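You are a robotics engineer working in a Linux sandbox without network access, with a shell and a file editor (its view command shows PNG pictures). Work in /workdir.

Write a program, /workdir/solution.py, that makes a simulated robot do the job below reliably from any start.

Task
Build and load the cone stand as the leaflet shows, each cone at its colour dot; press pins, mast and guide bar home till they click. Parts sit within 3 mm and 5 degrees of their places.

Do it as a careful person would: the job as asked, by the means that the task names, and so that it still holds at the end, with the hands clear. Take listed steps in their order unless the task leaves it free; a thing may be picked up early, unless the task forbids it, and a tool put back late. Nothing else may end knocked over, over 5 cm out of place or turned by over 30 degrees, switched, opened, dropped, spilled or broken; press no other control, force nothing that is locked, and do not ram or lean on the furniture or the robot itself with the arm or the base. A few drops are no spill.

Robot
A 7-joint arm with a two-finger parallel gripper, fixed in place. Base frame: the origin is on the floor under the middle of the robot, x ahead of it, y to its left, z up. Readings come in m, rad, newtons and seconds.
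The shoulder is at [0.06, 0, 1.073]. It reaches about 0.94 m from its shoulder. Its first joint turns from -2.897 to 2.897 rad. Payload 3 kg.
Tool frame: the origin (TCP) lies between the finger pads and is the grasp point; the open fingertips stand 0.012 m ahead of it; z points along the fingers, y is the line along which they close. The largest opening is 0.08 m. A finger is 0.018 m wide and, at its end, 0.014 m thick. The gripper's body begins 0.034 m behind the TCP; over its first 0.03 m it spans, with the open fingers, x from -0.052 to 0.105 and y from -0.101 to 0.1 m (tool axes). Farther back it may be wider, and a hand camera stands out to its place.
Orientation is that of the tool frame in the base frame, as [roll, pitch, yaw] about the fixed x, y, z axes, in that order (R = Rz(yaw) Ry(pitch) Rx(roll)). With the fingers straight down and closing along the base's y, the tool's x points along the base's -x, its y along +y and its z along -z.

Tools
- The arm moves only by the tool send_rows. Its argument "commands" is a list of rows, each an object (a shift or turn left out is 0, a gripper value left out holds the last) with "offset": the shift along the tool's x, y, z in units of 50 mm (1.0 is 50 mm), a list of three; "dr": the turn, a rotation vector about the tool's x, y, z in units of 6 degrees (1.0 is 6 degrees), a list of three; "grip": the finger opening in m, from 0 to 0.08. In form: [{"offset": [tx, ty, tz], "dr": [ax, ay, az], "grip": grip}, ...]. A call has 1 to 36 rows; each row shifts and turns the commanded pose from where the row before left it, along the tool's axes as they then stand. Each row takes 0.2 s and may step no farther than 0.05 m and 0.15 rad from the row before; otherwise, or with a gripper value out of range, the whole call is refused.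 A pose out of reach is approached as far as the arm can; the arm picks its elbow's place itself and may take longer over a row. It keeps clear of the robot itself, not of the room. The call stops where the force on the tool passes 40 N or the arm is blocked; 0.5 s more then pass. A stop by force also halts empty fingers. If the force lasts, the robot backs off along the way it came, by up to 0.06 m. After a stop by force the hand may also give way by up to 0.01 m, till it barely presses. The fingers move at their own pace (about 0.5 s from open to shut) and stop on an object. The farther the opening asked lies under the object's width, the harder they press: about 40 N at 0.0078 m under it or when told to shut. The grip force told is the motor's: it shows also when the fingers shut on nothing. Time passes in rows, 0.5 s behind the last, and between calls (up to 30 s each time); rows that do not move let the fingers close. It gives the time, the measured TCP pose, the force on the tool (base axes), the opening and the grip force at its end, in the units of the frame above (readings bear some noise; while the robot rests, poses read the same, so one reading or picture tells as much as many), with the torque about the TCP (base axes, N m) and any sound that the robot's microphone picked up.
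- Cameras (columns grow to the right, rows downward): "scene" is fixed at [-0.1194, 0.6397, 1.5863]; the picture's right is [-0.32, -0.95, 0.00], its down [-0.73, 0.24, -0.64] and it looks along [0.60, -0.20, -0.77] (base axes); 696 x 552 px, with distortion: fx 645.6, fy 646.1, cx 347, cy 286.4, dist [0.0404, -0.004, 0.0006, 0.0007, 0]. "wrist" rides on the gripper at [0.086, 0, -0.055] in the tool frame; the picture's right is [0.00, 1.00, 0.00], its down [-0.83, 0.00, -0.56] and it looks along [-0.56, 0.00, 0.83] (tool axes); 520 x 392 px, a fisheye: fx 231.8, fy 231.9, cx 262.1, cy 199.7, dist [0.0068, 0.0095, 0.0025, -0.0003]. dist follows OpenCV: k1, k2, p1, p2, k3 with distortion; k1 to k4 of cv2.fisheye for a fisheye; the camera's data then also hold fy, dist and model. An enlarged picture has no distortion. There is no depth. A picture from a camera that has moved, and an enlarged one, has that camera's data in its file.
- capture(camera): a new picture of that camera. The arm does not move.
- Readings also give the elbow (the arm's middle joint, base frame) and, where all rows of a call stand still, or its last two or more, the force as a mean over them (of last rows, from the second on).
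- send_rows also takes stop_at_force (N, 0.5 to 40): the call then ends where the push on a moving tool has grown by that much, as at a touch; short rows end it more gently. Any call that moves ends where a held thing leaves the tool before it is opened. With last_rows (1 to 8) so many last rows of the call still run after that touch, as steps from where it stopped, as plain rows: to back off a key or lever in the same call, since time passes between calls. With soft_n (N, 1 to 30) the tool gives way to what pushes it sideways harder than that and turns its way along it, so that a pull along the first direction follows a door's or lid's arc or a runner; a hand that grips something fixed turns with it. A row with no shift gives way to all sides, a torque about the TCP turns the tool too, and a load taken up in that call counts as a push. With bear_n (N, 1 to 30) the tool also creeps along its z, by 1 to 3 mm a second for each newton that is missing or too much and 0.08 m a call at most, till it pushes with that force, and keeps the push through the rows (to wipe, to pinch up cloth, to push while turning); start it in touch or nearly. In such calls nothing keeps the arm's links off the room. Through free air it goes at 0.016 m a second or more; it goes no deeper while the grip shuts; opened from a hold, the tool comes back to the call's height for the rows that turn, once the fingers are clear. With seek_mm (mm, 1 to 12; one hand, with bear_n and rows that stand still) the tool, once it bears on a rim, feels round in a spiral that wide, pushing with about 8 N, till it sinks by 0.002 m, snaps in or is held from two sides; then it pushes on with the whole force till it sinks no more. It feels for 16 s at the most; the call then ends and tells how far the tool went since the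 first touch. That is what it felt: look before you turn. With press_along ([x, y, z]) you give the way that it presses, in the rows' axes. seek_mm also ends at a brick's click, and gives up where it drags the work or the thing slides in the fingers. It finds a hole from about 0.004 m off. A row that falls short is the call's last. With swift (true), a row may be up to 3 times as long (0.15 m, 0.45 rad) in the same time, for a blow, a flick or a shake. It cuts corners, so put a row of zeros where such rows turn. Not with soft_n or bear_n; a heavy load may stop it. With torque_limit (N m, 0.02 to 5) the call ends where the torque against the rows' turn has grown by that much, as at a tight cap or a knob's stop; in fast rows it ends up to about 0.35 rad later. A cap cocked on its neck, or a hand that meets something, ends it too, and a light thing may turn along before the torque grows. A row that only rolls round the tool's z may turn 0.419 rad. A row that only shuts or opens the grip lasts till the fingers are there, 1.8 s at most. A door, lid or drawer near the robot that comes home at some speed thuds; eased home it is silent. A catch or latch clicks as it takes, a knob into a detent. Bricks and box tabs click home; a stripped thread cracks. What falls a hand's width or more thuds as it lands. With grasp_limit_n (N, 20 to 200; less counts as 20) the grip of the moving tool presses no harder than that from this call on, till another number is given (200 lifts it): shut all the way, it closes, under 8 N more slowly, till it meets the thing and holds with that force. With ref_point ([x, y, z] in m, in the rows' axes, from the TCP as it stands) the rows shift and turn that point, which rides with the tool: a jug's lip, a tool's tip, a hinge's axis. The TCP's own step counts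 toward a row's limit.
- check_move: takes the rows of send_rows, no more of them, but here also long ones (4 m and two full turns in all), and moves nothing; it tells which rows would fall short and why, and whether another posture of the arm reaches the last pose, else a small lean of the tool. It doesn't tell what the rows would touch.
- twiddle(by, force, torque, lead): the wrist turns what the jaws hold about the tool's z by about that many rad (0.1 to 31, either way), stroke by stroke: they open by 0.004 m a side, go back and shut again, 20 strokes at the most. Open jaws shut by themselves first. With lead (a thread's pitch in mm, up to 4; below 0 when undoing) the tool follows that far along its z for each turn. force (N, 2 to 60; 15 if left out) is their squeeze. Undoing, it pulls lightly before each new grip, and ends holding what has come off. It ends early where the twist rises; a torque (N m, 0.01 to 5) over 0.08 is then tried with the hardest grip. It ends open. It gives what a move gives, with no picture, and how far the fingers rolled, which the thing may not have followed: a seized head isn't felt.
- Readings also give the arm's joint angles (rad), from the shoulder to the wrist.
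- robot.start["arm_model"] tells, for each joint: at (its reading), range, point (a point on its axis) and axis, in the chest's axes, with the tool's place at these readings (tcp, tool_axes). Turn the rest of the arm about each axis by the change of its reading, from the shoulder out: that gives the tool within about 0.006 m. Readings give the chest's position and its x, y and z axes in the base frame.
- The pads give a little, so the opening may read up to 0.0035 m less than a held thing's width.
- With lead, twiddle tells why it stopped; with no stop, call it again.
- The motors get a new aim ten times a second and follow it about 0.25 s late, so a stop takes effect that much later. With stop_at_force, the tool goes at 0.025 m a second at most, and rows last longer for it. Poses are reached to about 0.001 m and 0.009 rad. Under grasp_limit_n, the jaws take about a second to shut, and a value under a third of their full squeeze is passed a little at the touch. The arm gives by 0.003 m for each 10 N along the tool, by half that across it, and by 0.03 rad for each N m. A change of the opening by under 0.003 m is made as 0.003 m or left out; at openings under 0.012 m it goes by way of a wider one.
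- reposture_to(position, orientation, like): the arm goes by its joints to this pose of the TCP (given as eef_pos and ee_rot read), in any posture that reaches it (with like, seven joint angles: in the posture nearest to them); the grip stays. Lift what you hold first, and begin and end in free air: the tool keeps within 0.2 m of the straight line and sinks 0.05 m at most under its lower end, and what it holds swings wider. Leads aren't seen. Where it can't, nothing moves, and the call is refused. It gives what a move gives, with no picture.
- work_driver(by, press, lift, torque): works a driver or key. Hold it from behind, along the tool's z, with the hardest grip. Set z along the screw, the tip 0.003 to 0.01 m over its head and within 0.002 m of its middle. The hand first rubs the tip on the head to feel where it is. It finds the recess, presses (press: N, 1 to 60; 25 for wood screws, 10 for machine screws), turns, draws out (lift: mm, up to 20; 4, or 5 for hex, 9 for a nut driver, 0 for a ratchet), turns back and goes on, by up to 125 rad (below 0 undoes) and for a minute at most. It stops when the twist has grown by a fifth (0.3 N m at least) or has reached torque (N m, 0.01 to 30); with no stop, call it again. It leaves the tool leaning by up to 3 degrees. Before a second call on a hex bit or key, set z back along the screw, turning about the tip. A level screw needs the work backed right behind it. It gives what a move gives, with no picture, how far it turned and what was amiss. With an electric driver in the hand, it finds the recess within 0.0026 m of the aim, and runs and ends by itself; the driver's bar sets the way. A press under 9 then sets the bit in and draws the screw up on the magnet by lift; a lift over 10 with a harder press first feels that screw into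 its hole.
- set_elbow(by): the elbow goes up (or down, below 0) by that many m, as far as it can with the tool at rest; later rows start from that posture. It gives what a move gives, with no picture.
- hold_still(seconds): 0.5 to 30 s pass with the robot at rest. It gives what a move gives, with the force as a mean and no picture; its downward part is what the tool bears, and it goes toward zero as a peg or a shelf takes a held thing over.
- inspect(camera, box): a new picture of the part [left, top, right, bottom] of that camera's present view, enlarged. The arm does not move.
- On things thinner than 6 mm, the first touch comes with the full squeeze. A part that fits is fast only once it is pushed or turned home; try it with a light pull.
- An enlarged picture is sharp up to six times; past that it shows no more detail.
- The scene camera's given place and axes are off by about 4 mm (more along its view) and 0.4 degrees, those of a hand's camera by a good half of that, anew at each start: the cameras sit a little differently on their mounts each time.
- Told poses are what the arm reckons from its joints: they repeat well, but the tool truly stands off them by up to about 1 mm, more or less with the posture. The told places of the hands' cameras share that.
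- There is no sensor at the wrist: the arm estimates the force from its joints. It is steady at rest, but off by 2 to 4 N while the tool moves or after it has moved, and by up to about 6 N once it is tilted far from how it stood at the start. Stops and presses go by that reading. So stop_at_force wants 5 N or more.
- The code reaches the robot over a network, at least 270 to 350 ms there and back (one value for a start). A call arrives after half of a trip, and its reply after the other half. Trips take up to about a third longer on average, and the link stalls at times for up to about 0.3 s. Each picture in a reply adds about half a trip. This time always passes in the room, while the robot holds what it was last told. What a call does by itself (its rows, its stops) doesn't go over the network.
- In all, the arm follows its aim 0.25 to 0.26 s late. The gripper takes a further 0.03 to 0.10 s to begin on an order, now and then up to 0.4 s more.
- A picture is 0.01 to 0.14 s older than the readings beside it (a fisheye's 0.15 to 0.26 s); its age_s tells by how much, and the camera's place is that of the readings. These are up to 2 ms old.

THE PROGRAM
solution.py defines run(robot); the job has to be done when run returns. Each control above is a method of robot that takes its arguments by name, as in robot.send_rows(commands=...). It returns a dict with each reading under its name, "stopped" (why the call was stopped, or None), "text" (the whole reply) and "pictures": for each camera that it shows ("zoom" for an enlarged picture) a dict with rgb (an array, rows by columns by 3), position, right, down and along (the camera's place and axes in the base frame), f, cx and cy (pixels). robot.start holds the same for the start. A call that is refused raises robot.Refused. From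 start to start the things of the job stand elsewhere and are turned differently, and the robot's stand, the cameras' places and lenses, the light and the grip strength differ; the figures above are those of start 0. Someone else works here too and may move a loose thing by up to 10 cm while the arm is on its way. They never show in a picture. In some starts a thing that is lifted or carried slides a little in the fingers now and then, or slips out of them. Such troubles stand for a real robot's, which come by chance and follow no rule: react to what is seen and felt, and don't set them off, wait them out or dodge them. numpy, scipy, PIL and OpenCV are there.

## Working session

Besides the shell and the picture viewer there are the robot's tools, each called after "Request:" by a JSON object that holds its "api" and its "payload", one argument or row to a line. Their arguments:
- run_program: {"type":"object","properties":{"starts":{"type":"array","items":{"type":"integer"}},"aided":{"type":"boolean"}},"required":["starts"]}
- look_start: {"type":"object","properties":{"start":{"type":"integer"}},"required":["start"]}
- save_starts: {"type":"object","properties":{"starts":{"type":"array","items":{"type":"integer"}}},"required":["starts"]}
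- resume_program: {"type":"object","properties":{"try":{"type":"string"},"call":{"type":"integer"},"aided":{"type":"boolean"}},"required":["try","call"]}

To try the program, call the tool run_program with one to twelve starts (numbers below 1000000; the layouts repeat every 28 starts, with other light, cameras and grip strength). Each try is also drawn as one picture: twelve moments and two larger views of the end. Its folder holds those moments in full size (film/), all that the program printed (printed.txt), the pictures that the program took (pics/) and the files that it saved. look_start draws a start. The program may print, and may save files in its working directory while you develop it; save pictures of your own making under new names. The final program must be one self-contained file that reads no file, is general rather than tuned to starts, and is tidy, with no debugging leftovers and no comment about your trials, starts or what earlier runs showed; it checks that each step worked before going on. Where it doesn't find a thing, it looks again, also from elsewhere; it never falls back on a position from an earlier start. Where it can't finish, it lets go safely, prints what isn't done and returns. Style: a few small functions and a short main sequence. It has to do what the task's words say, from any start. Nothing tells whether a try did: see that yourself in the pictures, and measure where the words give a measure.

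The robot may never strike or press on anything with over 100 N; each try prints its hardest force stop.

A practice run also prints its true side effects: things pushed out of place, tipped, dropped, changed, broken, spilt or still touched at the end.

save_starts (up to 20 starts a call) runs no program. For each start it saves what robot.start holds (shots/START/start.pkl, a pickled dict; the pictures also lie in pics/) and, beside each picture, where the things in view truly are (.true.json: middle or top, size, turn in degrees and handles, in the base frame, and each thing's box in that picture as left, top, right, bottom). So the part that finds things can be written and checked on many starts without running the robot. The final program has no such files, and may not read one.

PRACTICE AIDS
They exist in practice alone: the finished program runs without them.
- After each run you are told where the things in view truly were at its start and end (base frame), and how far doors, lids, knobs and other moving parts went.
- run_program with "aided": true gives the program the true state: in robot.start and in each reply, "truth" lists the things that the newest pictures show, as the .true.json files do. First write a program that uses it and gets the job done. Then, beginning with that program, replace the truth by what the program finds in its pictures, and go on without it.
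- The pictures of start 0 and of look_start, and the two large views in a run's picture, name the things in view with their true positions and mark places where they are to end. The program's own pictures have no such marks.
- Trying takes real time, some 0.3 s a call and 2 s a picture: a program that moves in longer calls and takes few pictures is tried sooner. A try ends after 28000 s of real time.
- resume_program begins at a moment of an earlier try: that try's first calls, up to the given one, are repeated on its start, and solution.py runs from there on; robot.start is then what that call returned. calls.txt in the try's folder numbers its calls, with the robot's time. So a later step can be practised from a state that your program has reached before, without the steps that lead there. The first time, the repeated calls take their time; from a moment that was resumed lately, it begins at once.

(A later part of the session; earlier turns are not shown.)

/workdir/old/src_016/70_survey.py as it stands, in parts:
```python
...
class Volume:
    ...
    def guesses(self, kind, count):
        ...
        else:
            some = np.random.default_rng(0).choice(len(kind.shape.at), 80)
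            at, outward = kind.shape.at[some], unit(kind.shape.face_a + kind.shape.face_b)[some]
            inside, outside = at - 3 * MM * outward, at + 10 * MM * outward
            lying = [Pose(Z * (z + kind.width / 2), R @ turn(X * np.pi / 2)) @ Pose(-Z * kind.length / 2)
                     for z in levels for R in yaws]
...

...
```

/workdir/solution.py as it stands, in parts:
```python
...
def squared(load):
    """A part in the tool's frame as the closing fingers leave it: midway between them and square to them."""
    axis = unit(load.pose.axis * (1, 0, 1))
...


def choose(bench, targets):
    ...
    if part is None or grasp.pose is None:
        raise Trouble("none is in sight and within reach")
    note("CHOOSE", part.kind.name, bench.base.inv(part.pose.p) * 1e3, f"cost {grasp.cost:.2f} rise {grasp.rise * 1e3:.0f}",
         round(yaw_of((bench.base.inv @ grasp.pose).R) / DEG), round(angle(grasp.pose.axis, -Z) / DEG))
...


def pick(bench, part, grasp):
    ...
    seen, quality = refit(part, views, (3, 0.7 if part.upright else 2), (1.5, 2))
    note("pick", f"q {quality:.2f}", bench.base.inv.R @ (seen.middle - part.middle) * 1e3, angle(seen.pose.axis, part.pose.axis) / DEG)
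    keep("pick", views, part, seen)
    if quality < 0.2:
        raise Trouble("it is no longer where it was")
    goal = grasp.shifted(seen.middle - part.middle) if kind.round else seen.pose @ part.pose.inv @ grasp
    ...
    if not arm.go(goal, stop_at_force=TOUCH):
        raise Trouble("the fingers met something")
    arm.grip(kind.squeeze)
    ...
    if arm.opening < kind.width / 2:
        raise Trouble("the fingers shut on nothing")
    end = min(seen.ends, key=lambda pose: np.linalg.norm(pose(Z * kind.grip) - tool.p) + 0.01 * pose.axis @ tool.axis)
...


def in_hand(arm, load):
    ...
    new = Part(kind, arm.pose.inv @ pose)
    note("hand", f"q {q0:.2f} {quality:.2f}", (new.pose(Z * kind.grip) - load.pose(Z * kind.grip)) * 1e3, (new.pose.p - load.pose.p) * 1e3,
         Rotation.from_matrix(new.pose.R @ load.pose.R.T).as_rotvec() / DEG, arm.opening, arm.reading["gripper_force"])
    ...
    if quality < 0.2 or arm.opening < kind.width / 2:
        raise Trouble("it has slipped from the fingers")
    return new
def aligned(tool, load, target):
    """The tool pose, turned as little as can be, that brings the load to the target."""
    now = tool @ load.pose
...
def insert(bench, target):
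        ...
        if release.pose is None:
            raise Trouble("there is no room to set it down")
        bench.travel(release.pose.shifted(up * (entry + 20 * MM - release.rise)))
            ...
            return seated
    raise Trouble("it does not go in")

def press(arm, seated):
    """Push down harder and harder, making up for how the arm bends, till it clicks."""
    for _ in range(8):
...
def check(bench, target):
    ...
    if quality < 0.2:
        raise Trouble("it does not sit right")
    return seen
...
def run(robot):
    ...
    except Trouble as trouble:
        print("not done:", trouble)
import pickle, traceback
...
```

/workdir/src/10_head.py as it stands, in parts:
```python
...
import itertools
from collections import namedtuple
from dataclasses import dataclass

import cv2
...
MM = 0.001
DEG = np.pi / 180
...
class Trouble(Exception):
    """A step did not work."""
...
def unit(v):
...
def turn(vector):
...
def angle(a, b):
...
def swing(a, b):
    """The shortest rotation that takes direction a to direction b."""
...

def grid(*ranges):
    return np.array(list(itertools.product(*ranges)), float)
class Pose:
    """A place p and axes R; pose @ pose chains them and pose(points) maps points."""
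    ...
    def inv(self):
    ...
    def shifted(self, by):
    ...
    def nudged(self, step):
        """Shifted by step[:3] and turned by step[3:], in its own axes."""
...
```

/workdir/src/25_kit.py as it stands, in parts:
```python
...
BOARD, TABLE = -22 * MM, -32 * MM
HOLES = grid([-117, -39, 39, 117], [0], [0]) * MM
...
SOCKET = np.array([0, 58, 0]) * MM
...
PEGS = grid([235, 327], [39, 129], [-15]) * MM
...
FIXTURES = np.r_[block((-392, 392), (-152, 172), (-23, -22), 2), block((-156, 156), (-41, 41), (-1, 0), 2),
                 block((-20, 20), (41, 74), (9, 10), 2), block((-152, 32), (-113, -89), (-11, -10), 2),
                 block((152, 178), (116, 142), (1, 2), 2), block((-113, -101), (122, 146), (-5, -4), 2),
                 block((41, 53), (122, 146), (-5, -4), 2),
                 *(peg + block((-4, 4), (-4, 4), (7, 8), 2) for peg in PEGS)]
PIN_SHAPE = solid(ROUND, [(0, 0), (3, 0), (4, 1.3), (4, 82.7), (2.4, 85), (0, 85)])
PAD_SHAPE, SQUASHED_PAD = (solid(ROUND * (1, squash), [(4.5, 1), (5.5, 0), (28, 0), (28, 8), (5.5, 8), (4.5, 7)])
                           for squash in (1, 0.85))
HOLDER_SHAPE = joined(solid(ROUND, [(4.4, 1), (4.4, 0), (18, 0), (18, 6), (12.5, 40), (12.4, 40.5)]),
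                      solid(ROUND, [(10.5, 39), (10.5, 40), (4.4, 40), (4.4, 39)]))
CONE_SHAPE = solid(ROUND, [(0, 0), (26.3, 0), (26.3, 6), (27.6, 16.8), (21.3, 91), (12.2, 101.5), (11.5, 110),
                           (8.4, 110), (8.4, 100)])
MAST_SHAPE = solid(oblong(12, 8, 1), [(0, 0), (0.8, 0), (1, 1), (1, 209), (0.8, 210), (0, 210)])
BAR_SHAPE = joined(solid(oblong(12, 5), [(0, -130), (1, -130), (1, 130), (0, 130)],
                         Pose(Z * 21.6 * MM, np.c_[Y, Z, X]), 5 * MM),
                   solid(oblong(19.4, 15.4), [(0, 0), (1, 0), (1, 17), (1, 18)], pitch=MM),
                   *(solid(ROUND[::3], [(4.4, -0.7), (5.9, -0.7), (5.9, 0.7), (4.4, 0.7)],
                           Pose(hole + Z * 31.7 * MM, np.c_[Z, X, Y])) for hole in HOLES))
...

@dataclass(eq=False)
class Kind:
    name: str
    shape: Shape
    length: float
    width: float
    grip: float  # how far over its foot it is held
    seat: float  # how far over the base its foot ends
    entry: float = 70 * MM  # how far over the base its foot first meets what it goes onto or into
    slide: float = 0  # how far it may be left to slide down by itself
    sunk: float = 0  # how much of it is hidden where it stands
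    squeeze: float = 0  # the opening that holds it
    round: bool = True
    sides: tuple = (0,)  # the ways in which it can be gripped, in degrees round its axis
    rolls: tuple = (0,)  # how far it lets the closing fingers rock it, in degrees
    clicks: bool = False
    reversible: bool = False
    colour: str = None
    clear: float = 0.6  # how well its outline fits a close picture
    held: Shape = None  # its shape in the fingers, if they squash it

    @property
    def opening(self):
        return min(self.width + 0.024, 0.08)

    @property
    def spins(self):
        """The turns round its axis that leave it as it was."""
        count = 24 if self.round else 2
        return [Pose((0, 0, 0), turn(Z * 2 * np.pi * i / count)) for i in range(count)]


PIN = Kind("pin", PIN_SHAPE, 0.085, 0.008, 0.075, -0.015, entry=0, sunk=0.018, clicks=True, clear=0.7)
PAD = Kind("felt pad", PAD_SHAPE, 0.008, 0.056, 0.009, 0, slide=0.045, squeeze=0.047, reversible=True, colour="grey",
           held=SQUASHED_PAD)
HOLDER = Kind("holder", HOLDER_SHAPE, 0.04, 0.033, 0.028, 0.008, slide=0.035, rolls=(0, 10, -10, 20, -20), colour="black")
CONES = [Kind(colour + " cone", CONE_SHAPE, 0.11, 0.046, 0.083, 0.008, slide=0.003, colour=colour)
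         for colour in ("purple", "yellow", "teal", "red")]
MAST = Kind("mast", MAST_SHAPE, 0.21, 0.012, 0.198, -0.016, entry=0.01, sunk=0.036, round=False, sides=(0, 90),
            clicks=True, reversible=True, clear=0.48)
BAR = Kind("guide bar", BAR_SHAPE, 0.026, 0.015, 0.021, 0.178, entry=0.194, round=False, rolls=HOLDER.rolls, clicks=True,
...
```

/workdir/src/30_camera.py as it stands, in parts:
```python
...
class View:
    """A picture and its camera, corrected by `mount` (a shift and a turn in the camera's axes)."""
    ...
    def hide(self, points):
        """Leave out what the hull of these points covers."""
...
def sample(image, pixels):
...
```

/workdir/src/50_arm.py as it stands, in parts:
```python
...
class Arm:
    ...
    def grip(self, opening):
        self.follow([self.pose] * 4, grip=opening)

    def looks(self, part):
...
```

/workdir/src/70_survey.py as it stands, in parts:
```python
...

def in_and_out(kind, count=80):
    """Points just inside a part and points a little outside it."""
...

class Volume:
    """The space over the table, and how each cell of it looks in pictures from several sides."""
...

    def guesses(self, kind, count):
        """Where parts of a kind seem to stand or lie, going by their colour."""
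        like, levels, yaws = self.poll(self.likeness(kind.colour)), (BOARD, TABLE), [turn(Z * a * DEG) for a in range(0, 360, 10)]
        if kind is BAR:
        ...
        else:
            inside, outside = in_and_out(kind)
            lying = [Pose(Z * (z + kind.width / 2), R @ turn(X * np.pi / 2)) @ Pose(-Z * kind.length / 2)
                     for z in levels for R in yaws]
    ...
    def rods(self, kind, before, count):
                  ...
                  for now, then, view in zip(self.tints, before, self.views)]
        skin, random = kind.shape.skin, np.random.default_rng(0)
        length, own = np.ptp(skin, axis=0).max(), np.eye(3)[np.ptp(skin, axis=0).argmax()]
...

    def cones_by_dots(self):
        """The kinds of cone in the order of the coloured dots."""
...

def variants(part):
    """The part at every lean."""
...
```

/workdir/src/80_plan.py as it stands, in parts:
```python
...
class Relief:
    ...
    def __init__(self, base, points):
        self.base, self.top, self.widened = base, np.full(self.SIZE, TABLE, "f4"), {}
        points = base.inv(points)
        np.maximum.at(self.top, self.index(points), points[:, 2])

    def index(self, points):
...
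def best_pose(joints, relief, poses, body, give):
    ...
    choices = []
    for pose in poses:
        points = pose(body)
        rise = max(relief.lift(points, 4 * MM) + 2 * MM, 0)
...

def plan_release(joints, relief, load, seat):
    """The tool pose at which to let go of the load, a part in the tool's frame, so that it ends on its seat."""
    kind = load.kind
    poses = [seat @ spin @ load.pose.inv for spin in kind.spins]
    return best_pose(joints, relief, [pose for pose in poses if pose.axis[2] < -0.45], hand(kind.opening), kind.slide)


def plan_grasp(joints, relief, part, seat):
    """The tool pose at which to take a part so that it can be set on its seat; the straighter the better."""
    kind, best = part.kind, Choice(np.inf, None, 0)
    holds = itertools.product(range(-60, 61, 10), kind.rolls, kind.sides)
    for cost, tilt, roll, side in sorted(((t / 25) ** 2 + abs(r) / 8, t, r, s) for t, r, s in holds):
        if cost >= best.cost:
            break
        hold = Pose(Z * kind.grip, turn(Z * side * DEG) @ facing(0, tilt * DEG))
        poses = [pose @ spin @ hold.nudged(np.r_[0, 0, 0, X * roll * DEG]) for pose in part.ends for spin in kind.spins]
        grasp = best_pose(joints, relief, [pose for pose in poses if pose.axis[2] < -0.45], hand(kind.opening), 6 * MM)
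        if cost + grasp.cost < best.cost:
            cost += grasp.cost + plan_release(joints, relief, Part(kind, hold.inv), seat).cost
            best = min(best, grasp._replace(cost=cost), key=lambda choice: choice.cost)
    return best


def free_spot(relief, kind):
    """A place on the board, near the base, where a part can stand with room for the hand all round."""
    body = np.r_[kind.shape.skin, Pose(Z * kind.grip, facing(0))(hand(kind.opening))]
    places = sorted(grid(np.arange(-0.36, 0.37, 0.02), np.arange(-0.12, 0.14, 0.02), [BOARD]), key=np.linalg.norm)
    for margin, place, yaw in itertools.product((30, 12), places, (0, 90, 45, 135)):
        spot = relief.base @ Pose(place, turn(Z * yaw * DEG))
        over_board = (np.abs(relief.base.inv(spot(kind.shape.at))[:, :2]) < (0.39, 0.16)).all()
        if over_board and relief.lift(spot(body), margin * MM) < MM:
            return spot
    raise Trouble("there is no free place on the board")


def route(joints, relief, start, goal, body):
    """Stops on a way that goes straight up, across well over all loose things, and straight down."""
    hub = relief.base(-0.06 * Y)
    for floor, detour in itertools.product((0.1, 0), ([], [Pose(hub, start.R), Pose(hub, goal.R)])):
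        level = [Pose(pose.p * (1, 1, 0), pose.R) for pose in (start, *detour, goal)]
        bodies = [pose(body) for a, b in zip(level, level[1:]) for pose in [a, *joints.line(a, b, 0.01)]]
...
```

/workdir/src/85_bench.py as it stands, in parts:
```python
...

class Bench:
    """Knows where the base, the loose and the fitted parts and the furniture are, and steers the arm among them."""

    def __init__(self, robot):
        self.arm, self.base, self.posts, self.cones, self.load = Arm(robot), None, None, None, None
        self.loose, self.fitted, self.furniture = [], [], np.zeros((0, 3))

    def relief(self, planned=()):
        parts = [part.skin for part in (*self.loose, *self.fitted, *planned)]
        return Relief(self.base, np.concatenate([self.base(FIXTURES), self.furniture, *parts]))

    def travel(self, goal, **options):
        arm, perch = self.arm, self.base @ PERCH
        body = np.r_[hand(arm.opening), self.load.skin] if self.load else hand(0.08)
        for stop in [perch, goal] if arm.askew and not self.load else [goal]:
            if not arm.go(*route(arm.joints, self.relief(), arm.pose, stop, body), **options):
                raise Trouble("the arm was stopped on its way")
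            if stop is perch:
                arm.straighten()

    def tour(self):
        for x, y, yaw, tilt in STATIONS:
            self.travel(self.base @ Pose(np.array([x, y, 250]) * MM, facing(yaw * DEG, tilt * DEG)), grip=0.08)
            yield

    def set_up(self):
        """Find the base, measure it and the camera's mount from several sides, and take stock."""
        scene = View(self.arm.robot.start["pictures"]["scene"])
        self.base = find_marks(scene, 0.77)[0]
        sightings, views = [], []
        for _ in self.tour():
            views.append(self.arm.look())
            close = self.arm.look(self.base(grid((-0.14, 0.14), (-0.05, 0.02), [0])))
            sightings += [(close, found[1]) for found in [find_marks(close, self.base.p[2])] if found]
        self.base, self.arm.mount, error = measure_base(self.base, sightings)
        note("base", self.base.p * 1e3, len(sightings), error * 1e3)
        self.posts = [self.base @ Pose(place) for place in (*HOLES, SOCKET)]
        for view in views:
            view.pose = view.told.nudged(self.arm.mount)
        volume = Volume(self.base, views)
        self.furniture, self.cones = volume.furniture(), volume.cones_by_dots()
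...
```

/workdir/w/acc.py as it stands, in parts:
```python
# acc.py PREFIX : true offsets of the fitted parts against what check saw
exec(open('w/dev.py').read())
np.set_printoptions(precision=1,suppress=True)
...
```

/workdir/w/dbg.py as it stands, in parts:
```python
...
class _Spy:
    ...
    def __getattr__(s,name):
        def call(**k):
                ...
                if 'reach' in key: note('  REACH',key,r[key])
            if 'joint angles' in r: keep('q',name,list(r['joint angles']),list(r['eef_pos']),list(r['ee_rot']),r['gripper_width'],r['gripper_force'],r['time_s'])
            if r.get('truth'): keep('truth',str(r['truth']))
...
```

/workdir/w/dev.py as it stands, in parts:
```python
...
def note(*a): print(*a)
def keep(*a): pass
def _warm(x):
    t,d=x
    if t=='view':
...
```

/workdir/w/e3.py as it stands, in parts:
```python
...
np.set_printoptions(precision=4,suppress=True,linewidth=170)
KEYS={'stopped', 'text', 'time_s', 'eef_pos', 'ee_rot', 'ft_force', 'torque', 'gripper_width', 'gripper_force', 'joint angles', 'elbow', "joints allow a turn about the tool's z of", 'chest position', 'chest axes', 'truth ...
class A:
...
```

```bash
cd /workdir; python3 - <<'E'
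def sub(path,pairs):
    s=open(path).read()
    for a,b in pairs:
        if isinstance(a,tuple):
            i=s.index(a[0]); j=s.index(a[1],i) if a[1] else len(s); s=s[:i]+b+s[j:]
        else:
            assert a in s,(path,a); s=s.replace(a,b)
    open(path,'w').write(s)
open('w/sub.py','w').write('''def sub(path,pairs):
    s=open(path).read()
    for a,b in pairs:
        if isinstance(a,tuple):
            i=s.index(a[0]); j=s.index(a[1],i) if a[1] else len(s); s=s[:i]+b+s[j:]
        else:
            assert a in s,(path,a); s=s.replace(a,b)
    open(path,'w').write(s)
''')
sub('src/10_head.py',[("from collections import namedtuple\n","from collections import namedtuple\nfrom contextlib import suppress\n"),
("def grid(*ranges):",'''def heading(axis):
    """Axes with this z and a level y."""
    return turn(Z * np.arctan2(axis[1], axis[0])) @ turn(Y * angle(axis, Z))


def grid(*ranges):''')])
sub('src/25_kit.py',[(("@dataclass(eq=False)\nclass Kind",None),'''@dataclass(eq=False)
class Kind:
    name: str
    shape: Shape
    length: float
    width: float
    opening: float  # of the fingers, to take it
    grips: list  # where it can be held, best first: how far over its foot, and from how many degrees round its axis
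    seat: float  # how far over the base its foot ends
    entry: float = 70 * MM  # how far over the base its foot first meets what it goes onto or into
    slide: float = 0  # how far it may be left to slide down by itself
    sunk: float = 0  # how much of it is hidden where it stands
    squeeze: float = 0  # the opening that holds it
    rolls: tuple = (0,)  # how far it lets the closing fingers rock it, in degrees
    round: bool = True
    thin: bool = False
    clicks: bool = False
    reversible: bool = False
    colour: str = None
    clear: float = 0.6  # how well its outline fits a close picture
    held: Shape = None  # its shape in the fingers, if they squash it

    @property
    def spins(self):
        """The turns round its axis that leave it as it was."""
        count = 24 if self.round else 2
        return [Pose((0, 0, 0), turn(Z * 2 * np.pi * i / count)) for i in range(count)]

    @property
    def long_way(self):
        return np.eye(3)[np.ptp(self.shape.skin, axis=0).argmax()]


ROCKING = (0, 10, -10, 20, -20)
PIN = Kind("pin", PIN_SHAPE, 0.085, 0.008, 0.024, [(0.075, 0), (0.045, 0), (0.012, 0)], -0.015, entry=0, sunk=0.018,
           thin=True, clicks=True, clear=0.7)
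PAD = Kind("felt pad", PAD_SHAPE, 0.008, 0.056, 0.08, [(0.009, 0)], 0, slide=0.045, squeeze=0.047, reversible=True,
           colour="grey", held=SQUASHED_PAD)
HOLDER = Kind("holder", HOLDER_SHAPE, 0.04, 0.033, 0.057, [(0.028, 0), (0.012, 0)], 0.008, slide=0.035, rolls=ROCKING,
              colour="black")
CONES = [Kind(colour + " cone", CONE_SHAPE, 0.11, 0.046, 0.07, [(0.083, 0), (0.055, 0)], 0.008, slide=0.003,
              colour=colour) for colour in ("purple", "yellow", "teal", "red")]
MAST = Kind("mast", MAST_SHAPE, 0.21, 0.012, 0.03, grid((0.198, 0.15, 0.11), (0, 90)), -0.016, entry=0.01, sunk=0.036,
            round=False, thin=True, clicks=True, reversible=True, clear=0.48)
BAR = Kind("guide bar", BAR_SHAPE, 0.026, 0.015, 0.039, [(0.021, 0), (0.003, 90)], 0.178, entry=0.194, rolls=ROCKING,
           round=False, thin=True, clicks=True, colour="white", clear=0.34)


@dataclass(eq=False)
class Part:
    kind: Kind
    pose: Pose

    @property
    def middle(self):
        return self.pose(Z * self.kind.length / 2)

    @property
    def upright(self):
        return self.pose.axis[2] > 0.95

    @property
    def lying(self):
        return abs(self.pose.axis[2]) < 0.7

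    @property
    def flipped(self):
        return Part(self.kind, self.pose @ Pose(Z * self.kind.length, turn(X * np.pi)))

    @property
    def ends(self):
        """The part and, if either end may go first, the part turned over."""
        return [self, self.flipped][:1 + self.kind.reversible]

    @property
    def skin(self):
        return self.pose(self.kind.shape.skin)

    def sits_at(self, target):
        return self.kind is target.kind and np.linalg.norm(self.middle - target.middle) < 2.6 * MM and any(
            angle(end.pose.axis, target.pose.axis) < 4 * DEG for end in self.ends)


''')])
sub('src/50_arm.py',[('''        self.follow([self.pose] * 4, grip=opening)
''','''        if not self.follow([self.pose] * 4, grip=opening):
            self.follow([self.pose] * 4, grip=opening)

    def holds(self, kind):
        return self.opening > kind.width / 2 and self.reading["gripper_force"] > 1
''')])
sub('src/70_survey.py',[(("def in_and_out(","class Volume"),""),
('''            inside, outside = in_and_out(kind)
''','''            some = np.random.default_rng(0).choice(len(kind.shape.at), 80)
            at, outward = kind.shape.at[some], unit(kind.shape.face_a + kind.shape.face_b)[some]
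            inside, outside = at - 3 * MM * outward, at + 10 * MM * outward
'''),
("    def guesses(self, kind, count):","    def guesses(self, kind, count, levels=(BOARD, TABLE)):"),
("like, levels, yaws = self.poll(self.likeness(kind.colour)), (BOARD, TABLE), [","like, yaws = self.poll(self.likeness(kind.colour)), ["),
(("        skin, random = kind.shape.skin, np.random","    def cones_by_dots"),'''        length, random = np.ptp(kind.shape.skin @ kind.long_way), np.random.default_rng(0)

        def worth(middles, ways):
            line, total = middles[:, None] + ways[:, None] * np.linspace(-0.5, 0.5, 13)[:, None] * length, 0
            for view, image in zip(self.views, images):
                pixels = view.pixels(line)
                x, y = np.moveaxis(unit(np.diff(pixels, axis=1)), -1, 0)
                seen = sample(image, (pixels[:, 1:] + pixels[:, :-1]) / 2)
                total += seen[..., 0] * (y * y - x * x) - seen[..., 1] * 2 * x * y
            return np.sqrt(np.maximum(total, 0) / len(images)).mean(1)

        odds = self.poll([np.linalg.norm(image, axis=-1) for image in images], 1).astype(float).ravel() ** 4 + 1e-12
        middles = self.base(random.choice(self.cells.reshape(-1, 3), 10000, p=odds / odds.sum()))
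        ways = unit(random.normal(size=middles.shape))
        for scale in np.geomspace(10, 1, 40) * MM:
            across, along, sway = random.normal(size=(3, 2, *ways.shape)) * scale
            middles = np.concatenate([middles, *(middles + across / 2 + ways * along[..., :1] * 2)])
            ways = np.concatenate([ways, *unit(ways + sway * 2 / length)])
            order = np.argsort(-worth(middles, ways))
            best = order[np.sort(np.unique(np.round(middles[order] / 0.012), axis=0, return_index=True)[1])[:500]]
            middles, ways = middles[best], ways[best]
        own = Pose(kind.shape.skin.mean(0), heading(kind.long_way)).inv
        return apart([Part(kind, Pose(middle, heading(way)) @ own) for middle, way in zip(middles, ways)])[:count]

'''),
(("def variants(part):",None),'''def jolted(part, random):
    """Another pose in which a part would look much the same."""
    kind, centre = part.kind, part.skin.mean(0)
    size = np.linalg.norm(part.skin - centre, axis=1).max()
    R = turn(random.normal(size=3) * (0.8 if kind is HOLDER else 9 * MM / size))
    if not kind.round:
        R = R @ turn(part.pose.R @ kind.long_way * random.uniform(0, 2 * np.pi))
    pose = (part.flipped if kind.round and random.random() < 0.5 else part).pose
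    shift = (random.normal(size=3) * 3 + part.pose.R @ kind.long_way * random.normal() * 6) * MM
    return Part(kind, Pose(centre + shift, R) @ Pose(-centre) @ pose)


def recognise(guess, views, tries, sure):
    """The part that fits best near a guess, and how well.  The tries end early once the fit is `sure`."""
    random = np.random.default_rng(0)
    best = refit(guess, views, (4, 4), (1 if guess.kind is BAR and not tries else 5, 6), 0.4 * MM)
    for number in range(tries):
        if best[1] > sure:
            break
        other = refit(jolted((guess, best[0], best[0])[number % 3], random), views, (4, 4), (10, 10), 0.4 * MM)
        best = max(best, other, key=lambda one: one[1])
    return best


def convincing(part, quality):
    return quality > (0.1 if part.kind is BAR else 0.13)


def find(homes, guesses, views, ground):
    """The parts that fit the wide pictures well near their homes or the guesses, best first."""
    found = [refit(home, views, (1.5, 0.3), (0.5, 1), 0.4 * MM) for home in homes]
    for guess in guesses:
        if not any(quality > 0.2 + 0.1 * (part.kind is HOLDER) and same_place(part, guess) for part, quality in found):
            found.append(recognise(guess, views, 0, 1))
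            if guess.kind is HOLDER and found[-1][1] > 0.1:
                found.append(recognise(found[-1][0], views, 30, 0.33))
    return apart(levelled(part, ground.base) for part, quality in sorted(found, key=lambda one: -one[1])
                 if convincing(part, quality) and ground.lift(part.skin, 2 * MM) > -6 * MM)


def levelled(part, base):
    """A part that all but stands on the base, the board, the table or a peg is taken to stand there."""
    part = max(part.ends, key=lambda end: end.pose.axis[2])
    R, foot = heading(part.pose.axis) if part.kind.round else part.pose.R, base.inv(part.pose.p)
    level = min([0, BOARD, TABLE, *PEGS[:part.kind is PAD, 2]], key=lambda z: abs(z - foot[2]))
    if angle(part.pose.axis, Z) > 4 * DEG or abs(level - foot[2]) > 4 * MM or part.kind.sunk:
        return Part(part.kind, Pose(part.pose.p, R))
    return Part(part.kind, Pose((*part.middle[:2], base.p[2] + level), swing(part.pose.axis, Z) @ R))


def same_place(a, b):
    return a.kind is b.kind and np.linalg.norm(a.middle - b.middle) < 0.03


def apart(parts):
    """The parts, without those that are in the place of an earlier one."""
    kept = []
    for part in parts:
        if not any(same_place(part, other) for other in kept):
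            kept.append(part)
    return kept


''')])
sub('src/80_plan.py',[(("def plan_release(",None),'''def plan_release(joints, relief, load, seat):
    """The tool pose at which to let go of the load, a part in the tool's frame, so that it ends on its seat."""
    poses = [seat.pose @ spin @ load.pose.inv for spin in load.kind.spins]
    return best_pose(joints, relief, poses, hand(load.kind.opening), 14 * MM if seat.lying else load.kind.slide)


Hold = namedtuple("Hold", "cost end tool give")


def holds(part, seat):
    """The ways to hold a part on its way to its seat; the straighter the hand stays, the less they cost."""
    kind, tilts = part.kind, np.arange(-150, 151, 10) * DEG
    for end, tilt, roll, (height, side) in itertools.product(part.ends, tilts, kind.rolls, kind.grips):
        first, last = (abs(abs(tilt) - angle(one.pose.axis, Z)) for one in (end, seat))
        if max(first, last) < 63 * DEG:
            cost = (first ** 2 + last ** 2) / (35 * DEG) ** 2 + abs(roll) / 8 + 2 * (height != kind.grips[0][0])
            tool = Pose(Z * height, turn(Z * side * DEG) @ facing(0, tilt) @ turn(X * roll * DEG))
            fingertip = 12 * MM * np.cos(first) + 9.5 * MM * np.sin(first)
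            yield Hold(cost, end, tool, fingertip - 1.5 * MM if end.lying else 6 * MM)


def plan_grasp(joints, relief, part, seat):
    """The tool pose at which to take a part so that it can be set on its seat."""
    kind, best = part.kind, Choice(np.inf, None, 0)
    for hold in sorted(holds(part, seat), key=lambda hold: hold.cost):
        if hold.cost >= best.cost:
            break
        poses = [hold.end.pose @ spin @ hold.tool for spin in kind.spins]
        grasp = best_pose(joints, relief, poses, hand(kind.opening), hold.give)
        if hold.cost + grasp.cost < best.cost:
            release = plan_release(joints, relief, Part(kind, grasp.pose.inv @ hold.end.pose), seat)
            best = min(best, grasp._replace(cost=hold.cost + grasp.cost + release.cost), key=lambda one: one.cost)
    return best


def free_spots(relief, kind, lying):
    """Places on the board, the roomiest and nearest first, where a part can be put down and taken up again."""
    rest = Pose((0, 0, 0), turn(Y * np.pi / 2 * lying)) @ Pose(-Z * kind.length / 2)
    skin = rest(kind.shape.skin)
    tool = (rest @ Pose(Z * kind.grips[0][0], facing(0, 50 * DEG * lying))).shifted(Z * 14 * MM * lying)
    body, floor = np.r_[skin, tool(hand(kind.opening))], BOARD - skin[:, 2].min()
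    places = sorted(grid(np.arange(-0.36, 0.37, 0.02), np.arange(-0.12, 0.14, 0.02), [floor]), key=np.linalg.norm)
    yaws = (0, 180, 270, 225, 315, 90) if lying else (0,) if kind.round else (0, 90, 45, 135)
    for margin, place, yaw in itertools.product((30, 12), places, yaws):
        spot = Pose(place, turn(Z * yaw * DEG))
        if (np.abs(spot(skin[::20])[:, :2]) < (0.39, 0.15)).all() and relief.lift(relief.base(spot(body)), margin * MM) < MM:
            yield Part(kind, relief.base @ spot @ rest)


def route(joints, relief, start, goal, body, floor):
    """Stops on a way that goes straight up, across over all things and if it can over `floor`, and straight down."""
    hub = relief.base(-0.06 * Y)
    for floor, detour in itertools.product((floor, TABLE), ([], [Pose(hub, start.R), Pose(hub, goal.R)])):
        level = [Pose(pose.p * (1, 1, 0), pose.R) for pose in (start, *detour, goal)]
        bodies = [pose(body) for a, b in zip(level, level[1:]) for pose in [a, *joints.line(a, b, 0.01)]]
        height = max(start.p[2], goal.p[2], *(relief.lift(points, 14 * MM) + 12 * MM for points in bodies),
                     hub[2] + floor - min(points[:, 2].min() for points in bodies))
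        stops = [*(pose.shifted(Z * height) for pose in level), goal]
        if joints.solve([pose for a, b in zip(stops, stops[1:]) for pose in joints.line(a, b)])[0].all():
            return stops
    raise Trouble("the arm has no clear way there")


'''),
("    for pose in poses:\n        points = pose(body)","    for pose in (pose for pose in poses if pose.axis[2] < -0.45):\n        points = pose(body)")])
sub('src/85_bench.py',[(("class Bench",None),'''class Bench:
    """Knows where the base, the loose and the fitted parts and the furniture are, and steers the arm among them."""

    def __init__(self, robot):
        self.arm, self.loose, self.fitted, self.furniture = Arm(robot), [], [], np.zeros((0, 3))
        self.base = self.stations = self.posts = self.cones = self.first_sight = None
        self.load = self.origin = None  # what the fingers hold, in the tool's frame, and the pose where they took it
        self.suspects = []  # where the part in work may be if something goes wrong

    def relief(self, planned=(), without=None):
        parts = [part.skin for part in (*self.loose, *self.fitted, *planned) if part is not without]
        return Relief(self.base, np.concatenate([self.base(FIXTURES), self.furniture, *parts]))

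    def target(self, kind, post):
        """A part as it is to end on a post: on or in one of the holes, or the socket."""
        return Part(kind, self.posts[post] @ Pose(Z * kind.seat))

    def missing(self, kind):
        return COUNTS[kind] - sum(part.kind is kind for part in self.loose + self.fitted)

    def travel(self, goal, **options):
        """Loads are carried low; the empty hand stays over the height of any loose part."""
        arm, perch = self.arm, self.base @ PERCH
        body, floor = (np.r_[hand(arm.opening), self.load.skin], TABLE) if self.load else (hand(0.08), 0.1)
        for stop in [perch, goal] if arm.askew and not self.load else [goal]:
            if not arm.go(*route(arm.joints, self.relief(), arm.pose, stop, body, floor), **options):
                raise Trouble("the arm was stopped on its way")
            if stop is perch:
                arm.straighten()

    def tour(self):
        for station in self.stations:
            self.travel(station, grip=0.08)
            yield

    def set_up(self):
        """Find the base, measure it and the camera's mount from several sides, and take stock."""
        scene = View(self.arm.robot.start["pictures"]["scene"])
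        self.base = find_marks(scene, 0.77)[0]
        self.stations = [self.base @ Pose(np.array([x, y, 250]) * MM, facing(yaw * DEG, tilt * DEG))
                         for x, y, yaw, tilt in STATIONS]
        sightings, views = [], []
        for _ in self.tour():
            views.append(self.arm.look())
            close = self.arm.look(self.base(grid((-0.14, 0.14), (-0.05, 0.02), [0])))
            sightings += [(close, found[1]) for found in [find_marks(close, self.base.p[2])] if found]
        self.base, self.arm.mount, error = measure_base(self.base, sightings)
        note("base", self.base.p * 1e3, len(sightings), error * 1e3)
        self.posts = [self.base @ Pose(place) for place in (*HOLES, SOCKET)]
        for view in views:
            view.pose = view.told.nudged(self.arm.mount)
        self.take_stock(Volume(self.base, views))

    def take_stock(self, volume):
        keep("survey", volume.views, self.base)
        ground = self.relief()
        self.furniture, self.cones, self.first_sight = volume.furniture(), volume.cones_by_dots(), volume.tints
        for kind, count in COUNTS.items():
            homes = [Part(kind, self.base @ Pose(home)) for home in HOMES.get(kind, [])]
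            guesses = volume.guesses(kind, count + 1) if kind.colour else []
            self.loose += find(homes, guesses, volume.views, ground)[:count]
        note("stock", *map(tell, self.loose))

    def search(self):
        """Look over the table again, and then closely at each place where a missing part may be."""
        views = [self.arm.look() for _ in self.tour()]
        keep("survey", views, self.base, self.loose, self.fitted, self.suspects)
        guesses = self.suspects + [part for part in self.loose if part not in self.suspects
                                   and not convincing(*refit(part, views, (1.5, 1), (1, 1), 0.4 * MM))]
        self.loose = [part for part in self.loose if part not in guesses]
        for view, part in itertools.product(views, self.loose + self.fitted):
            view.hide(part.skin)
        volume = Volume(self.base, views)
        for kind in filter(self.missing, COUNTS):
            count = self.missing(kind) + 1
            guesses += volume.rods(kind, self.first_sight, count) if kind.thin else volume.guesses(kind, count, (0, BOARD, TABLE))
        close = zip(*[[self.arm.look(guess.skin) for guess in guesses] for _ in self.tour()])
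        close = list(close)
        keep("close", guesses, close)
        found = [recognise(guess, views, 30, 0.8 * guess.kind.clear) for guess, views in zip(guesses, close)]
        note("found", *[f"\\n      {tell(guess)} -> {tell(part)} {quality:.2f}" for guess, (part, quality) in zip(guesses, found)])
        for part, quality in sorted(found, key=lambda one: -one[1]):
            known = any(same_place(part, other) for other in self.loose + self.fitted)
            if quality > 0.3 * part.kind.clear and self.missing(part.kind) and not known:
                self.loose.append(levelled(part, self.base))


''')])
E
cat > src/90_job.py <<'E'
# ---------------------------------------------------------------- handling one part

TOUCH = 8  # newtons


def squared(load):
    """A part in the tool's frame as the closing fingers leave it: midway between them and square to them."""
    axis, height = unit(load.pose.axis * (1, 0, 1)), load.pose.inv.p[2]
    squares = [Pose(load.pose(Z * height) * (1, 0, 1), np.c_[np.cross(Y, axis), Y, axis] @ turn(Z * spin * DEG))
               for spin in ([0] if load.kind.round else range(0, 360, 90))]
    return Part(load.kind, max(squares, key=lambda one: np.trace(one.R.T @ load.pose.R)) @ Pose(-Z * height))


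def pick(bench, part, grasp):
    """Look again at the part from close by and take it.  A thin one that lies flat is felt for."""
    arm, kind = bench.arm, part.kind
    note("PICK", tell(part), f"cost {grasp.cost:.2f} rise {grasp.rise * 1e3:.0f}", round(yaw_of((bench.base.inv @ grasp.pose).R) / DEG), round(angle(grasp.pose.axis, -Z) / DEG))
    above = part.skin[:, 2].max() + 20 * MM - grasp.pose(np.concatenate(fingers(kind.opening)))[:, 2].min()
    bench.travel(grasp.pose.shifted(Z * above), grip=kind.opening)
    views = arm.looks(part)
    seen, quality = refit(part, views, (3, 0.7 if part.upright else 1.5), (1.5, 2))
    note("pick", f"q {quality:.2f}", bench.base.inv.R @ (seen.middle - part.middle) * 1e3, angle(seen.pose.axis, part.pose.axis) / DEG)
    keep("pick", views, part, seen)
    if quality < 0.2:
        raise Trouble("it is no longer where it was")
    goal = (grasp.pose.shifted(seen.middle - part.middle) if kind.round and part.upright
            else seen.pose @ part.pose.inv @ grasp.pose)
    arm.go(Pose((*goal.p[:2], arm.pose.p[2]), goal.R))
    arm.go(goal.shifted(-Z * 3 * MM * (kind.thin and grasp.rise > 8 * MM)), stop_at_force=TOUCH)
    if arm.measured.p[2] > goal.p[2] + 2.5 * MM:
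        raise Trouble("the fingers met something")
    arm.grip(kind.squeeze)
    tool = arm.measured
    note("grip", arm.opening, arm.reading["gripper_force"], (tool.p - goal.p) * 1e3)
    if not arm.holds(kind):
        raise Trouble("the fingers shut on nothing")
    end = min(seen.ends, key=lambda one: np.linalg.norm(one.pose(Z * kind.grips[0][0]) - tool.p))
    bench.loose.remove(part)
    bench.load, bench.origin = squared(Part(kind, tool.inv @ end.pose)), tool


def in_hand(arm, load):
    """The load as pictures show it in the fingers, where it may have slid or turned."""
    kind, sway = load.kind, 6 if load.kind.round else 2.5
    if not arm.holds(kind):
        raise Trouble("it has slipped from the fingers")

    def near(pose, views):
        turns = (1.5, sway, 0) if kind.round else (0.3, sway, 0.5)
        return fit(kind.held or kind.shape, pose, views, arm.pose, (1.5, 0.5, 2.5), turns)

    views = arm.looks(Part(kind, arm.pose @ load.pose))
    pose, quality = near(arm.pose @ load.pose, views)
    q0 = quality
    if quality < 0.8 * kind.clear:
        pivot = Pose(load.pose(Z * load.pose.inv.p[2]))
        slips = [arm.pose @ pivot.nudged(slip) @ pivot.inv @ load.pose
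                 for slip in grid([0], [0], np.arange(-5, 11, 5) * MM, [0], np.arange(-60, 61, 2 * sway) * DEG, [0])]
        wide = [arm.look(np.concatenate([slip(kind.shape.at[::20]) for slip in slips]))]
        rough = max((near(slip, wide) for slip in slips), key=lambda one: one[1])[0]
        views = arm.looks(Part(kind, rough))
        pose, quality = max((pose, quality), near(rough, views), key=lambda one: one[1])
    new = Part(kind, arm.pose.inv @ pose)
    note("hand", f"q {q0:.2f} {quality:.2f}", (new.pose(Z * load.pose.inv.p[2]) - load.pose(Z * load.pose.inv.p[2])) * 1e3, (new.pose.p - load.pose.p) * 1e3, Rotation.from_matrix(new.pose.R @ load.pose.R.T).as_rotvec() / DEG, arm.opening, arm.reading["gripper_force"])
    keep("hand", views, Part(kind, arm.pose @ load.pose), Part(kind, pose))
    if quality < 0.2:
        raise Trouble("it is not to be seen in the fingers")
    return new


def hover(bench, seat, height):
    """Carry the load to some height over its seat and see how it sits in the fingers; the plan to release it."""
    for _ in range(3):
        planned, release = bench.load, plan_release(bench.arm.joints, bench.relief(), bench.load, seat)
        if release.pose is None:
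            raise Trouble("there is no room to set it down")
        bench.travel(release.pose.shifted(seat.pose.axis * height * seat.upright + Z * (20 * MM - release.rise * bool(height))))
        bench.load = in_hand(bench.arm, planned)
        if angle(planned.pose.axis, bench.load.pose.axis) < 6 * DEG:
            return release
    raise Trouble("it keeps turning in the fingers")


def aligned(tool, load, target):
    """The tool pose, turned as little as can be, that brings the load to the target."""
    now = tool @ load.pose
    R = swing(now.axis, target.pose.axis) @ now.R
    if not load.kind.round:
        R = max((target.pose.R @ spin.R for spin in load.kind.spins), key=lambda other: np.trace(other.T @ R))
    return Pose(target.pose.p, R) @ load.pose.inv


def insert(bench, target):
    """Line the load up over the target by sight and lower it with a light touch; the tool's pose once it is home."""
    arm, kind, up = bench.arm, target.kind, target.pose.axis
    entry = kind.entry - kind.seat
    for _ in range(3):
        rise = hover(bench, target, entry).rise
        seated, arm.clicked = aligned(arm.pose, bench.load, target), False
        arm.settle(seated.shifted(up * (entry + 8 * MM)))
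        arm.ease(seated.shifted(up * (rise or -2 * MM)), stop_at_force=TOUCH)
        if kind is not PAD and abs(arm.measured.p[2] - seated.p[2] - entry) < 3 * MM:
            arm.feel(-up)
            note("seek", arm.reading["stopped"])
        note("down", f"{(arm.measured.p[2] - seated.p[2]) * 1e3:.1f} of {rise * 1e3:.1f}", (bench.base.inv.R @ (arm.measured(bench.load.pose.p) - target.pose.p))[:2] * 1e3, arm.reading["ft_force"], arm.clicked, round(yaw_of((bench.base.inv @ seated).R) / DEG), round(angle(seated.axis, -Z) / DEG))
        if arm.measured.p[2] - seated.p[2] < rise + 10 * MM:
            return seated
    raise Trouble("it does not go in")


def press(arm, seated):
    """Push down harder and harder, making up for how the arm bends, till it clicks."""
    for _ in range(9):
        if arm.clicked:
            break
        straight = Pose((*seated.p[:2], arm.measured.p[2]), seated.R)
        arm.go((straight @ arm.measured.inv @ arm.pose).shifted(-Z * 3 * MM))
        note("press", (arm.measured.p - seated.p) * 1e3, arm.reading["ft_force"], arm.clicked)
    arm.go(Pose((*seated.p[:2], arm.measured.p[2]), seated.R))


def let_go(bench):
    """Open the fingers and lift them clear; from under the guide bar they are drawn back first."""
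    arm, kind = bench.arm, bench.load.kind
    arm.grip(max(kind.opening, arm.opening + 0.01))
    bench.load = None
    back = arm.pose.shifted(-arm.pose.axis * 0.03 * (kind is BAR))
    arm.go(back, Pose((*back.p[:2], arm.pose.p[2] + 0.06), back.R))


def check(bench, target):
    """See where the part that was just let go at the target has come to rest."""
    view = bench.arm.look(target.skin)
    seen, quality = refit(target, [view], (2, 1), (2, 2))
    note("check", f"q {quality:.2f}", bench.base.inv.R @ (seen.pose.p - target.pose.p) * 1e3, bench.base.inv.R @ seen.pose.axis / DEG)
    keep("check", [view], target, seen)
    if quality < 0.2:
        raise Trouble("it is not where it was put")
    bench.loose.append(seen)
    bench.suspects = [seen]
    return seen


def fit_part(bench, part, grasp, target):
    """Take a part to its target.  One that is held by the very fingertips is left to be pressed with a new grip."""
    bench.suspects = [part, target]
    pick(bench, part, grasp)
    seated = insert(bench, target)
    pressed = part.kind.clicks and np.linalg.norm(bench.load.pose.inv.p[:2]) < 6 * MM
    if pressed:
        press(bench.arm, seated)
    let_go(bench)
    if not check(bench, target).sits_at(target) and (bench.arm.clicked or not part.kind.clicks):
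        raise Trouble("it does not sit right")


def move_part(bench, part, grasp, spot):
    """Take a part to a free spot and lower it till it touches."""
    arm = bench.arm
    bench.suspects = [part, spot]
    pick(bench, part, grasp)
    hover(bench, spot, 0)
    arm.go(aligned(arm.pose, bench.load, spot).shifted(Z * (20 * MM + 14 * MM * spot.lying)))
    arm.go(aligned(arm.pose, bench.load, spot).shifted(-Z * 5 * MM), stop_at_force=TOUCH)
    let_go(bench)
    check(bench, spot)
    bench.loose[-1] = levelled(bench.loose[-1], bench.base)


def put_back(bench):
    """If the fingers still hold something, lower it where it was taken and let go."""
    arm = bench.arm
    if bench.load and arm.holds(bench.load.kind):
        with suppress(Trouble):
            bench.travel(bench.origin.shifted(Z * 35 * MM))
        arm.go(Pose((*arm.pose.p[:2], bench.origin.p[2]), arm.pose.R), stop_at_force=TOUCH)
        let_go(bench)
    bench.load = None


# ---------------------------------------------------------------- the job

def finished_stand(bench):
    return [bench.target(kind, post) for post, kind in enumerate([*bench.cones, MAST])]


def set_aside(bench, part, keep_clear=np.zeros((0, 3))):
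    """Move a part to a free spot, standing if that can be done; False if it cannot be moved at all."""
    room, relief = bench.relief(finished_stand(bench), without=part), bench.relief()
    room.add(keep_clear)
    for lying in [False] * (not part.kind.sunk) + [True] * (part.kind not in (PAD, BAR)):
        for spot in itertools.islice(free_spots(room, part.kind, lying), 4):
            grasp = plan_grasp(bench.arm.joints, relief, part, spot)
            if grasp.pose:
                move_part(bench, part, grasp, spot)
                return True
    return False


def make_way(bench, part, target):
    """Move a part that cannot be taken to its target as it is, or else the loose part that is in its way."""
    if set_aside(bench, part):
        return True
    for other in sorted(bench.loose, key=lambda other: np.linalg.norm(other.middle - part.middle))[1:6]:
        grasp = plan_grasp(bench.arm.joints, bench.relief(without=other), part, target)
        if grasp.pose and set_aside(bench, other, grasp.pose(hand(part.kind.opening))):
            return True
    return False


def book(bench, jobs):
    """Strike a job from the list if its part sits at its place and, where it has to, has clicked."""
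    for part, (kind, post) in itertools.product(bench.loose, jobs):
        if part.sits_at(bench.target(kind, post)) and (bench.arm.clicked or not kind.clicks):
            bench.loose.remove(part)
            bench.fitted.append(part)
            jobs.remove((kind, post))
            bench.arm.clicked = False
            if kind.sunk:
                bench.posts[post] = max(part.ends, key=lambda end: end.pose.axis[2]).pose @ Pose(-Z * kind.seat)
            return True
    return False


def install(bench, jobs):
    """Work on the handiest of the jobs, each a kind of part and its post; True once one of them is done."""
    if book(bench, jobs):
        return True
    targets, relief = [bench.target(*job) for job in jobs], bench.relief()
    pairs = [(part, min(own, key=lambda target: not same_place(part, target)))
             for part in bench.loose for own in [[target for target in targets if target.kind is part.kind]] if own]
    plans = [(part, plan_grasp(bench.arm.joints, relief, part, target), target) for part, target in pairs]
    plans = [plan for plan in plans if plan[1].pose]
    if plans:
        fit_part(bench, *min(plans, key=lambda plan: (not same_place(plan[0], plan[2]), plan[1].cost)))
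    elif not any(make_way(bench, *pair) for pair in pairs):
        bench.suspects = [part for part, _ in pairs]
        raise Trouble("none is in sight and within reach")
    return False


def free_bar(bench):
    """The cones and the mast would shut the guide bar in, so it is put aside before them; True once it is free."""
    bar = next((part for part in bench.loose if part.kind is BAR), None)
    if bar and plan_grasp(bench.arm.joints, bench.relief(finished_stand(bench)), bar, bench.target(BAR, 4)).cost < 2:
        return True
    if not (bar and (set_aside(bench, bar) or make_way(bench, bar, bench.target(BAR, 4)))):
        raise Trouble("the guide bar is not in sight and within reach")
    return False


def persist(bench, action, *arguments):
    """Repeat an action till it is done.  After any trouble the hand is emptied and the table searched."""
    troubles, upset = [], False
    for _ in range(12):
        try:
            if upset:
                put_back(bench)
                bench.search()
            upset = False
            if action(bench, *arguments):
                return
        except Trouble as trouble:
            note("TROUBLE", trouble)
            troubles, upset = [*troubles, str(trouble)], True
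            if len(troubles) > 4:
                break
    raise Trouble("; ".join(troubles) or "it does not go home")


def run(robot):
    bench = Bench(robot)
    try:
        bench.set_up()
        steps = [[*zip(kinds, range(4))] for kinds in ([PIN] * 4, [PAD] * 4, [HOLDER] * 4, bench.cones)] + [[(MAST, 4)], [(BAR, 4)]]
        for number, jobs in enumerate(steps):
            if number == 3:
                persist(bench, free_bar)
            while jobs:
                persist(bench, install, jobs)
        bench.travel(bench.base @ PERCH)
        print("done")
    except Trouble as trouble:
        put_back(bench)
        print("not done:", len(bench.fitted), trouble)
E
python3 - <<'E'
exec(open('w/sub.py').read())
sub('src/80_plan.py',[('''        points = base.inv(points)
        np.maximum.at(self.top, self.index(points), points[:, 2])
''','''        self.add(points)

    def add(self, points):
        points = self.base.inv(points)
        np.maximum.at(self.top, self.index(points), points[:, 2])
''')])
sub('w/dev.py',[("def keep(*a): pass","def keep(*a): pass\nBASE=[None]\ndef tell(p): return p.kind.name[:4].strip()+'(%.0f,%.0f,%.0f|%.0f^%.0f)'%(*BASE[0].inv(p.middle)*1e3,angle(p.pose.axis,Z)/DEG,np.arctan2(*(BASE[0].R.T@p.pose.R@p.kind.long_way)[1::-1])/DEG)")])
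E
cat > w/t33.py <<'E'
# offline: stock and the whole plan, with moves that always work
exec(open('w/dev.py').read())
start=pickle.load(open('shots/0/start.pkl','rb'))
def fake(bench,part,grasp,seat):
    J=bench.arm.joints; rel=bench.relief(); g=grasp.pose
    route(J,rel,bench.arm.pose,g,hand(.08),0.1)
    end=min(part.ends,key=lambda e:np.linalg.norm(e.pose(Z*part.kind.grips[0][0])-g.p))
    load=squared(Part(part.kind,g.inv@end.pose)); bench.loose.remove(part); rel=bench.relief()
    r=plan_release(J,rel,load,seat); route(J,rel,g,r.pose,np.r_[hand(part.kind.width),load.skin],TABLE); bench.arm.pose=r.pose
    d=lambda c:f'yaw{yaw_of((bench.base.inv@c.pose).R)/DEG:.0f} tilt{angle(c.pose.axis,-Z)/DEG:.0f} up{c.rise*1e3:.0f}'
    if grasp.cost>1.5 or not any(same_place(seat,bench.target(part.kind,i)) for i in range(5)): print('  ',tell(part),'->',tell(seat),'c%.1f'%grasp.cost,d(grasp),'|',d(r),'%.0fs'%(time.time()-t0))
    bench.loose.append(Part(seat.kind,seat.pose)); bench.arm.clicked=np.linalg.norm(load.pose.inv.p[:2])<6*MM
fit_part=move_part=fake
def plan_all(b):
    global t0; t0=time.time()
    Bench.set_up=Bench.search=lambda s:None; Bench.travel=lambda s,g:None
    B=Bench; globals()['Bench']=lambda r:b
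    run(None); globals()['Bench']=B
if __name__=='__main__':
  for n in map(int,sys.argv[1:]):
    V,base,mount,err,S=survey(n); vs=[V[f'fish{i}'] for i in range(6)]; BASE[0]=base
    class R: pass
    r=R(); r.start=start; b=Bench(r); b.base=base; b.posts=[base@Pose(p) for p in (*HOLES,SOCKET)]
    note=lambda *a:None
    t0=time.time(); b.take_stock(Volume(base,vs)); print(n,len(b.loose),'%.0fs'%(time.time()-t0),[tell(p) for p in b.loose if not p.upright])
    plan_all(b)
E
python3 w/t33.py 33 36 37 29
```

```text
33 18 6s []
   mast(166,128,83|0^-176) -> mast(180,-80,-16|90^0) c5.3 yaw-1 tilt40 up0 | yaw-0 tilt50 up11 16s
   guid(-30,135,-9|0^0) -> guid(280,-20,-9|0^90) c0.7 yaw-180 tilt0 up0 | yaw90 tilt0 up0 17s
   mast(180,-80,-16|90^0) -> mast(-0,58,89|0^0) c7.2 yaw180 tilt30 up11 | yaw-180 tilt60 up0 19s
done
36 18 6s ['hold(431,-115,-17|99^-11)']
   hold(431,-115,-17|99^-11) -> hold(117,0,28|0^0) c5.0 yaw-11 tilt49 up4 | yaw180 tilt50 up0 7s
   guid(-29,134,-9|0^0) -> guid(220,-80,-9|0^-0) c0.6 yaw-180 tilt0 up0 | yaw0 tilt0 up0 8s
done
37 18 5s ['hold(434,-101,-17|98^-4)']
   hold(434,-101,-17|98^-4) -> hold(117,-0,28|0^180) c4.8 yaw-4 tilt48 up3 | yaw165 tilt50 up0 7s
   guid(-28,135,-9|0^-0) -> guid(220,-80,-9|0^-0) c0.2 yaw180 tilt0 up0 | yaw0 tilt0 up0 8s
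done
29 18 4s []
   felt(328,128,-11|0^109) -> felt(117,0,4|0^0) c1.5 yaw64 tilt10 up0 | yaw120 tilt10 up31 5s
   guid(-18,157,-9|0^5) -> guid(220,-80,-9|0^0) c2.4 yaw5 tilt10 up0 | yaw-0 tilt0 up0 7s
   red(-355,161,33|0^-171) -> red(117,0,63|0^0) c5.9 yaw112 tilt50 up0 | yaw150 tilt50 up0 11s
done
```

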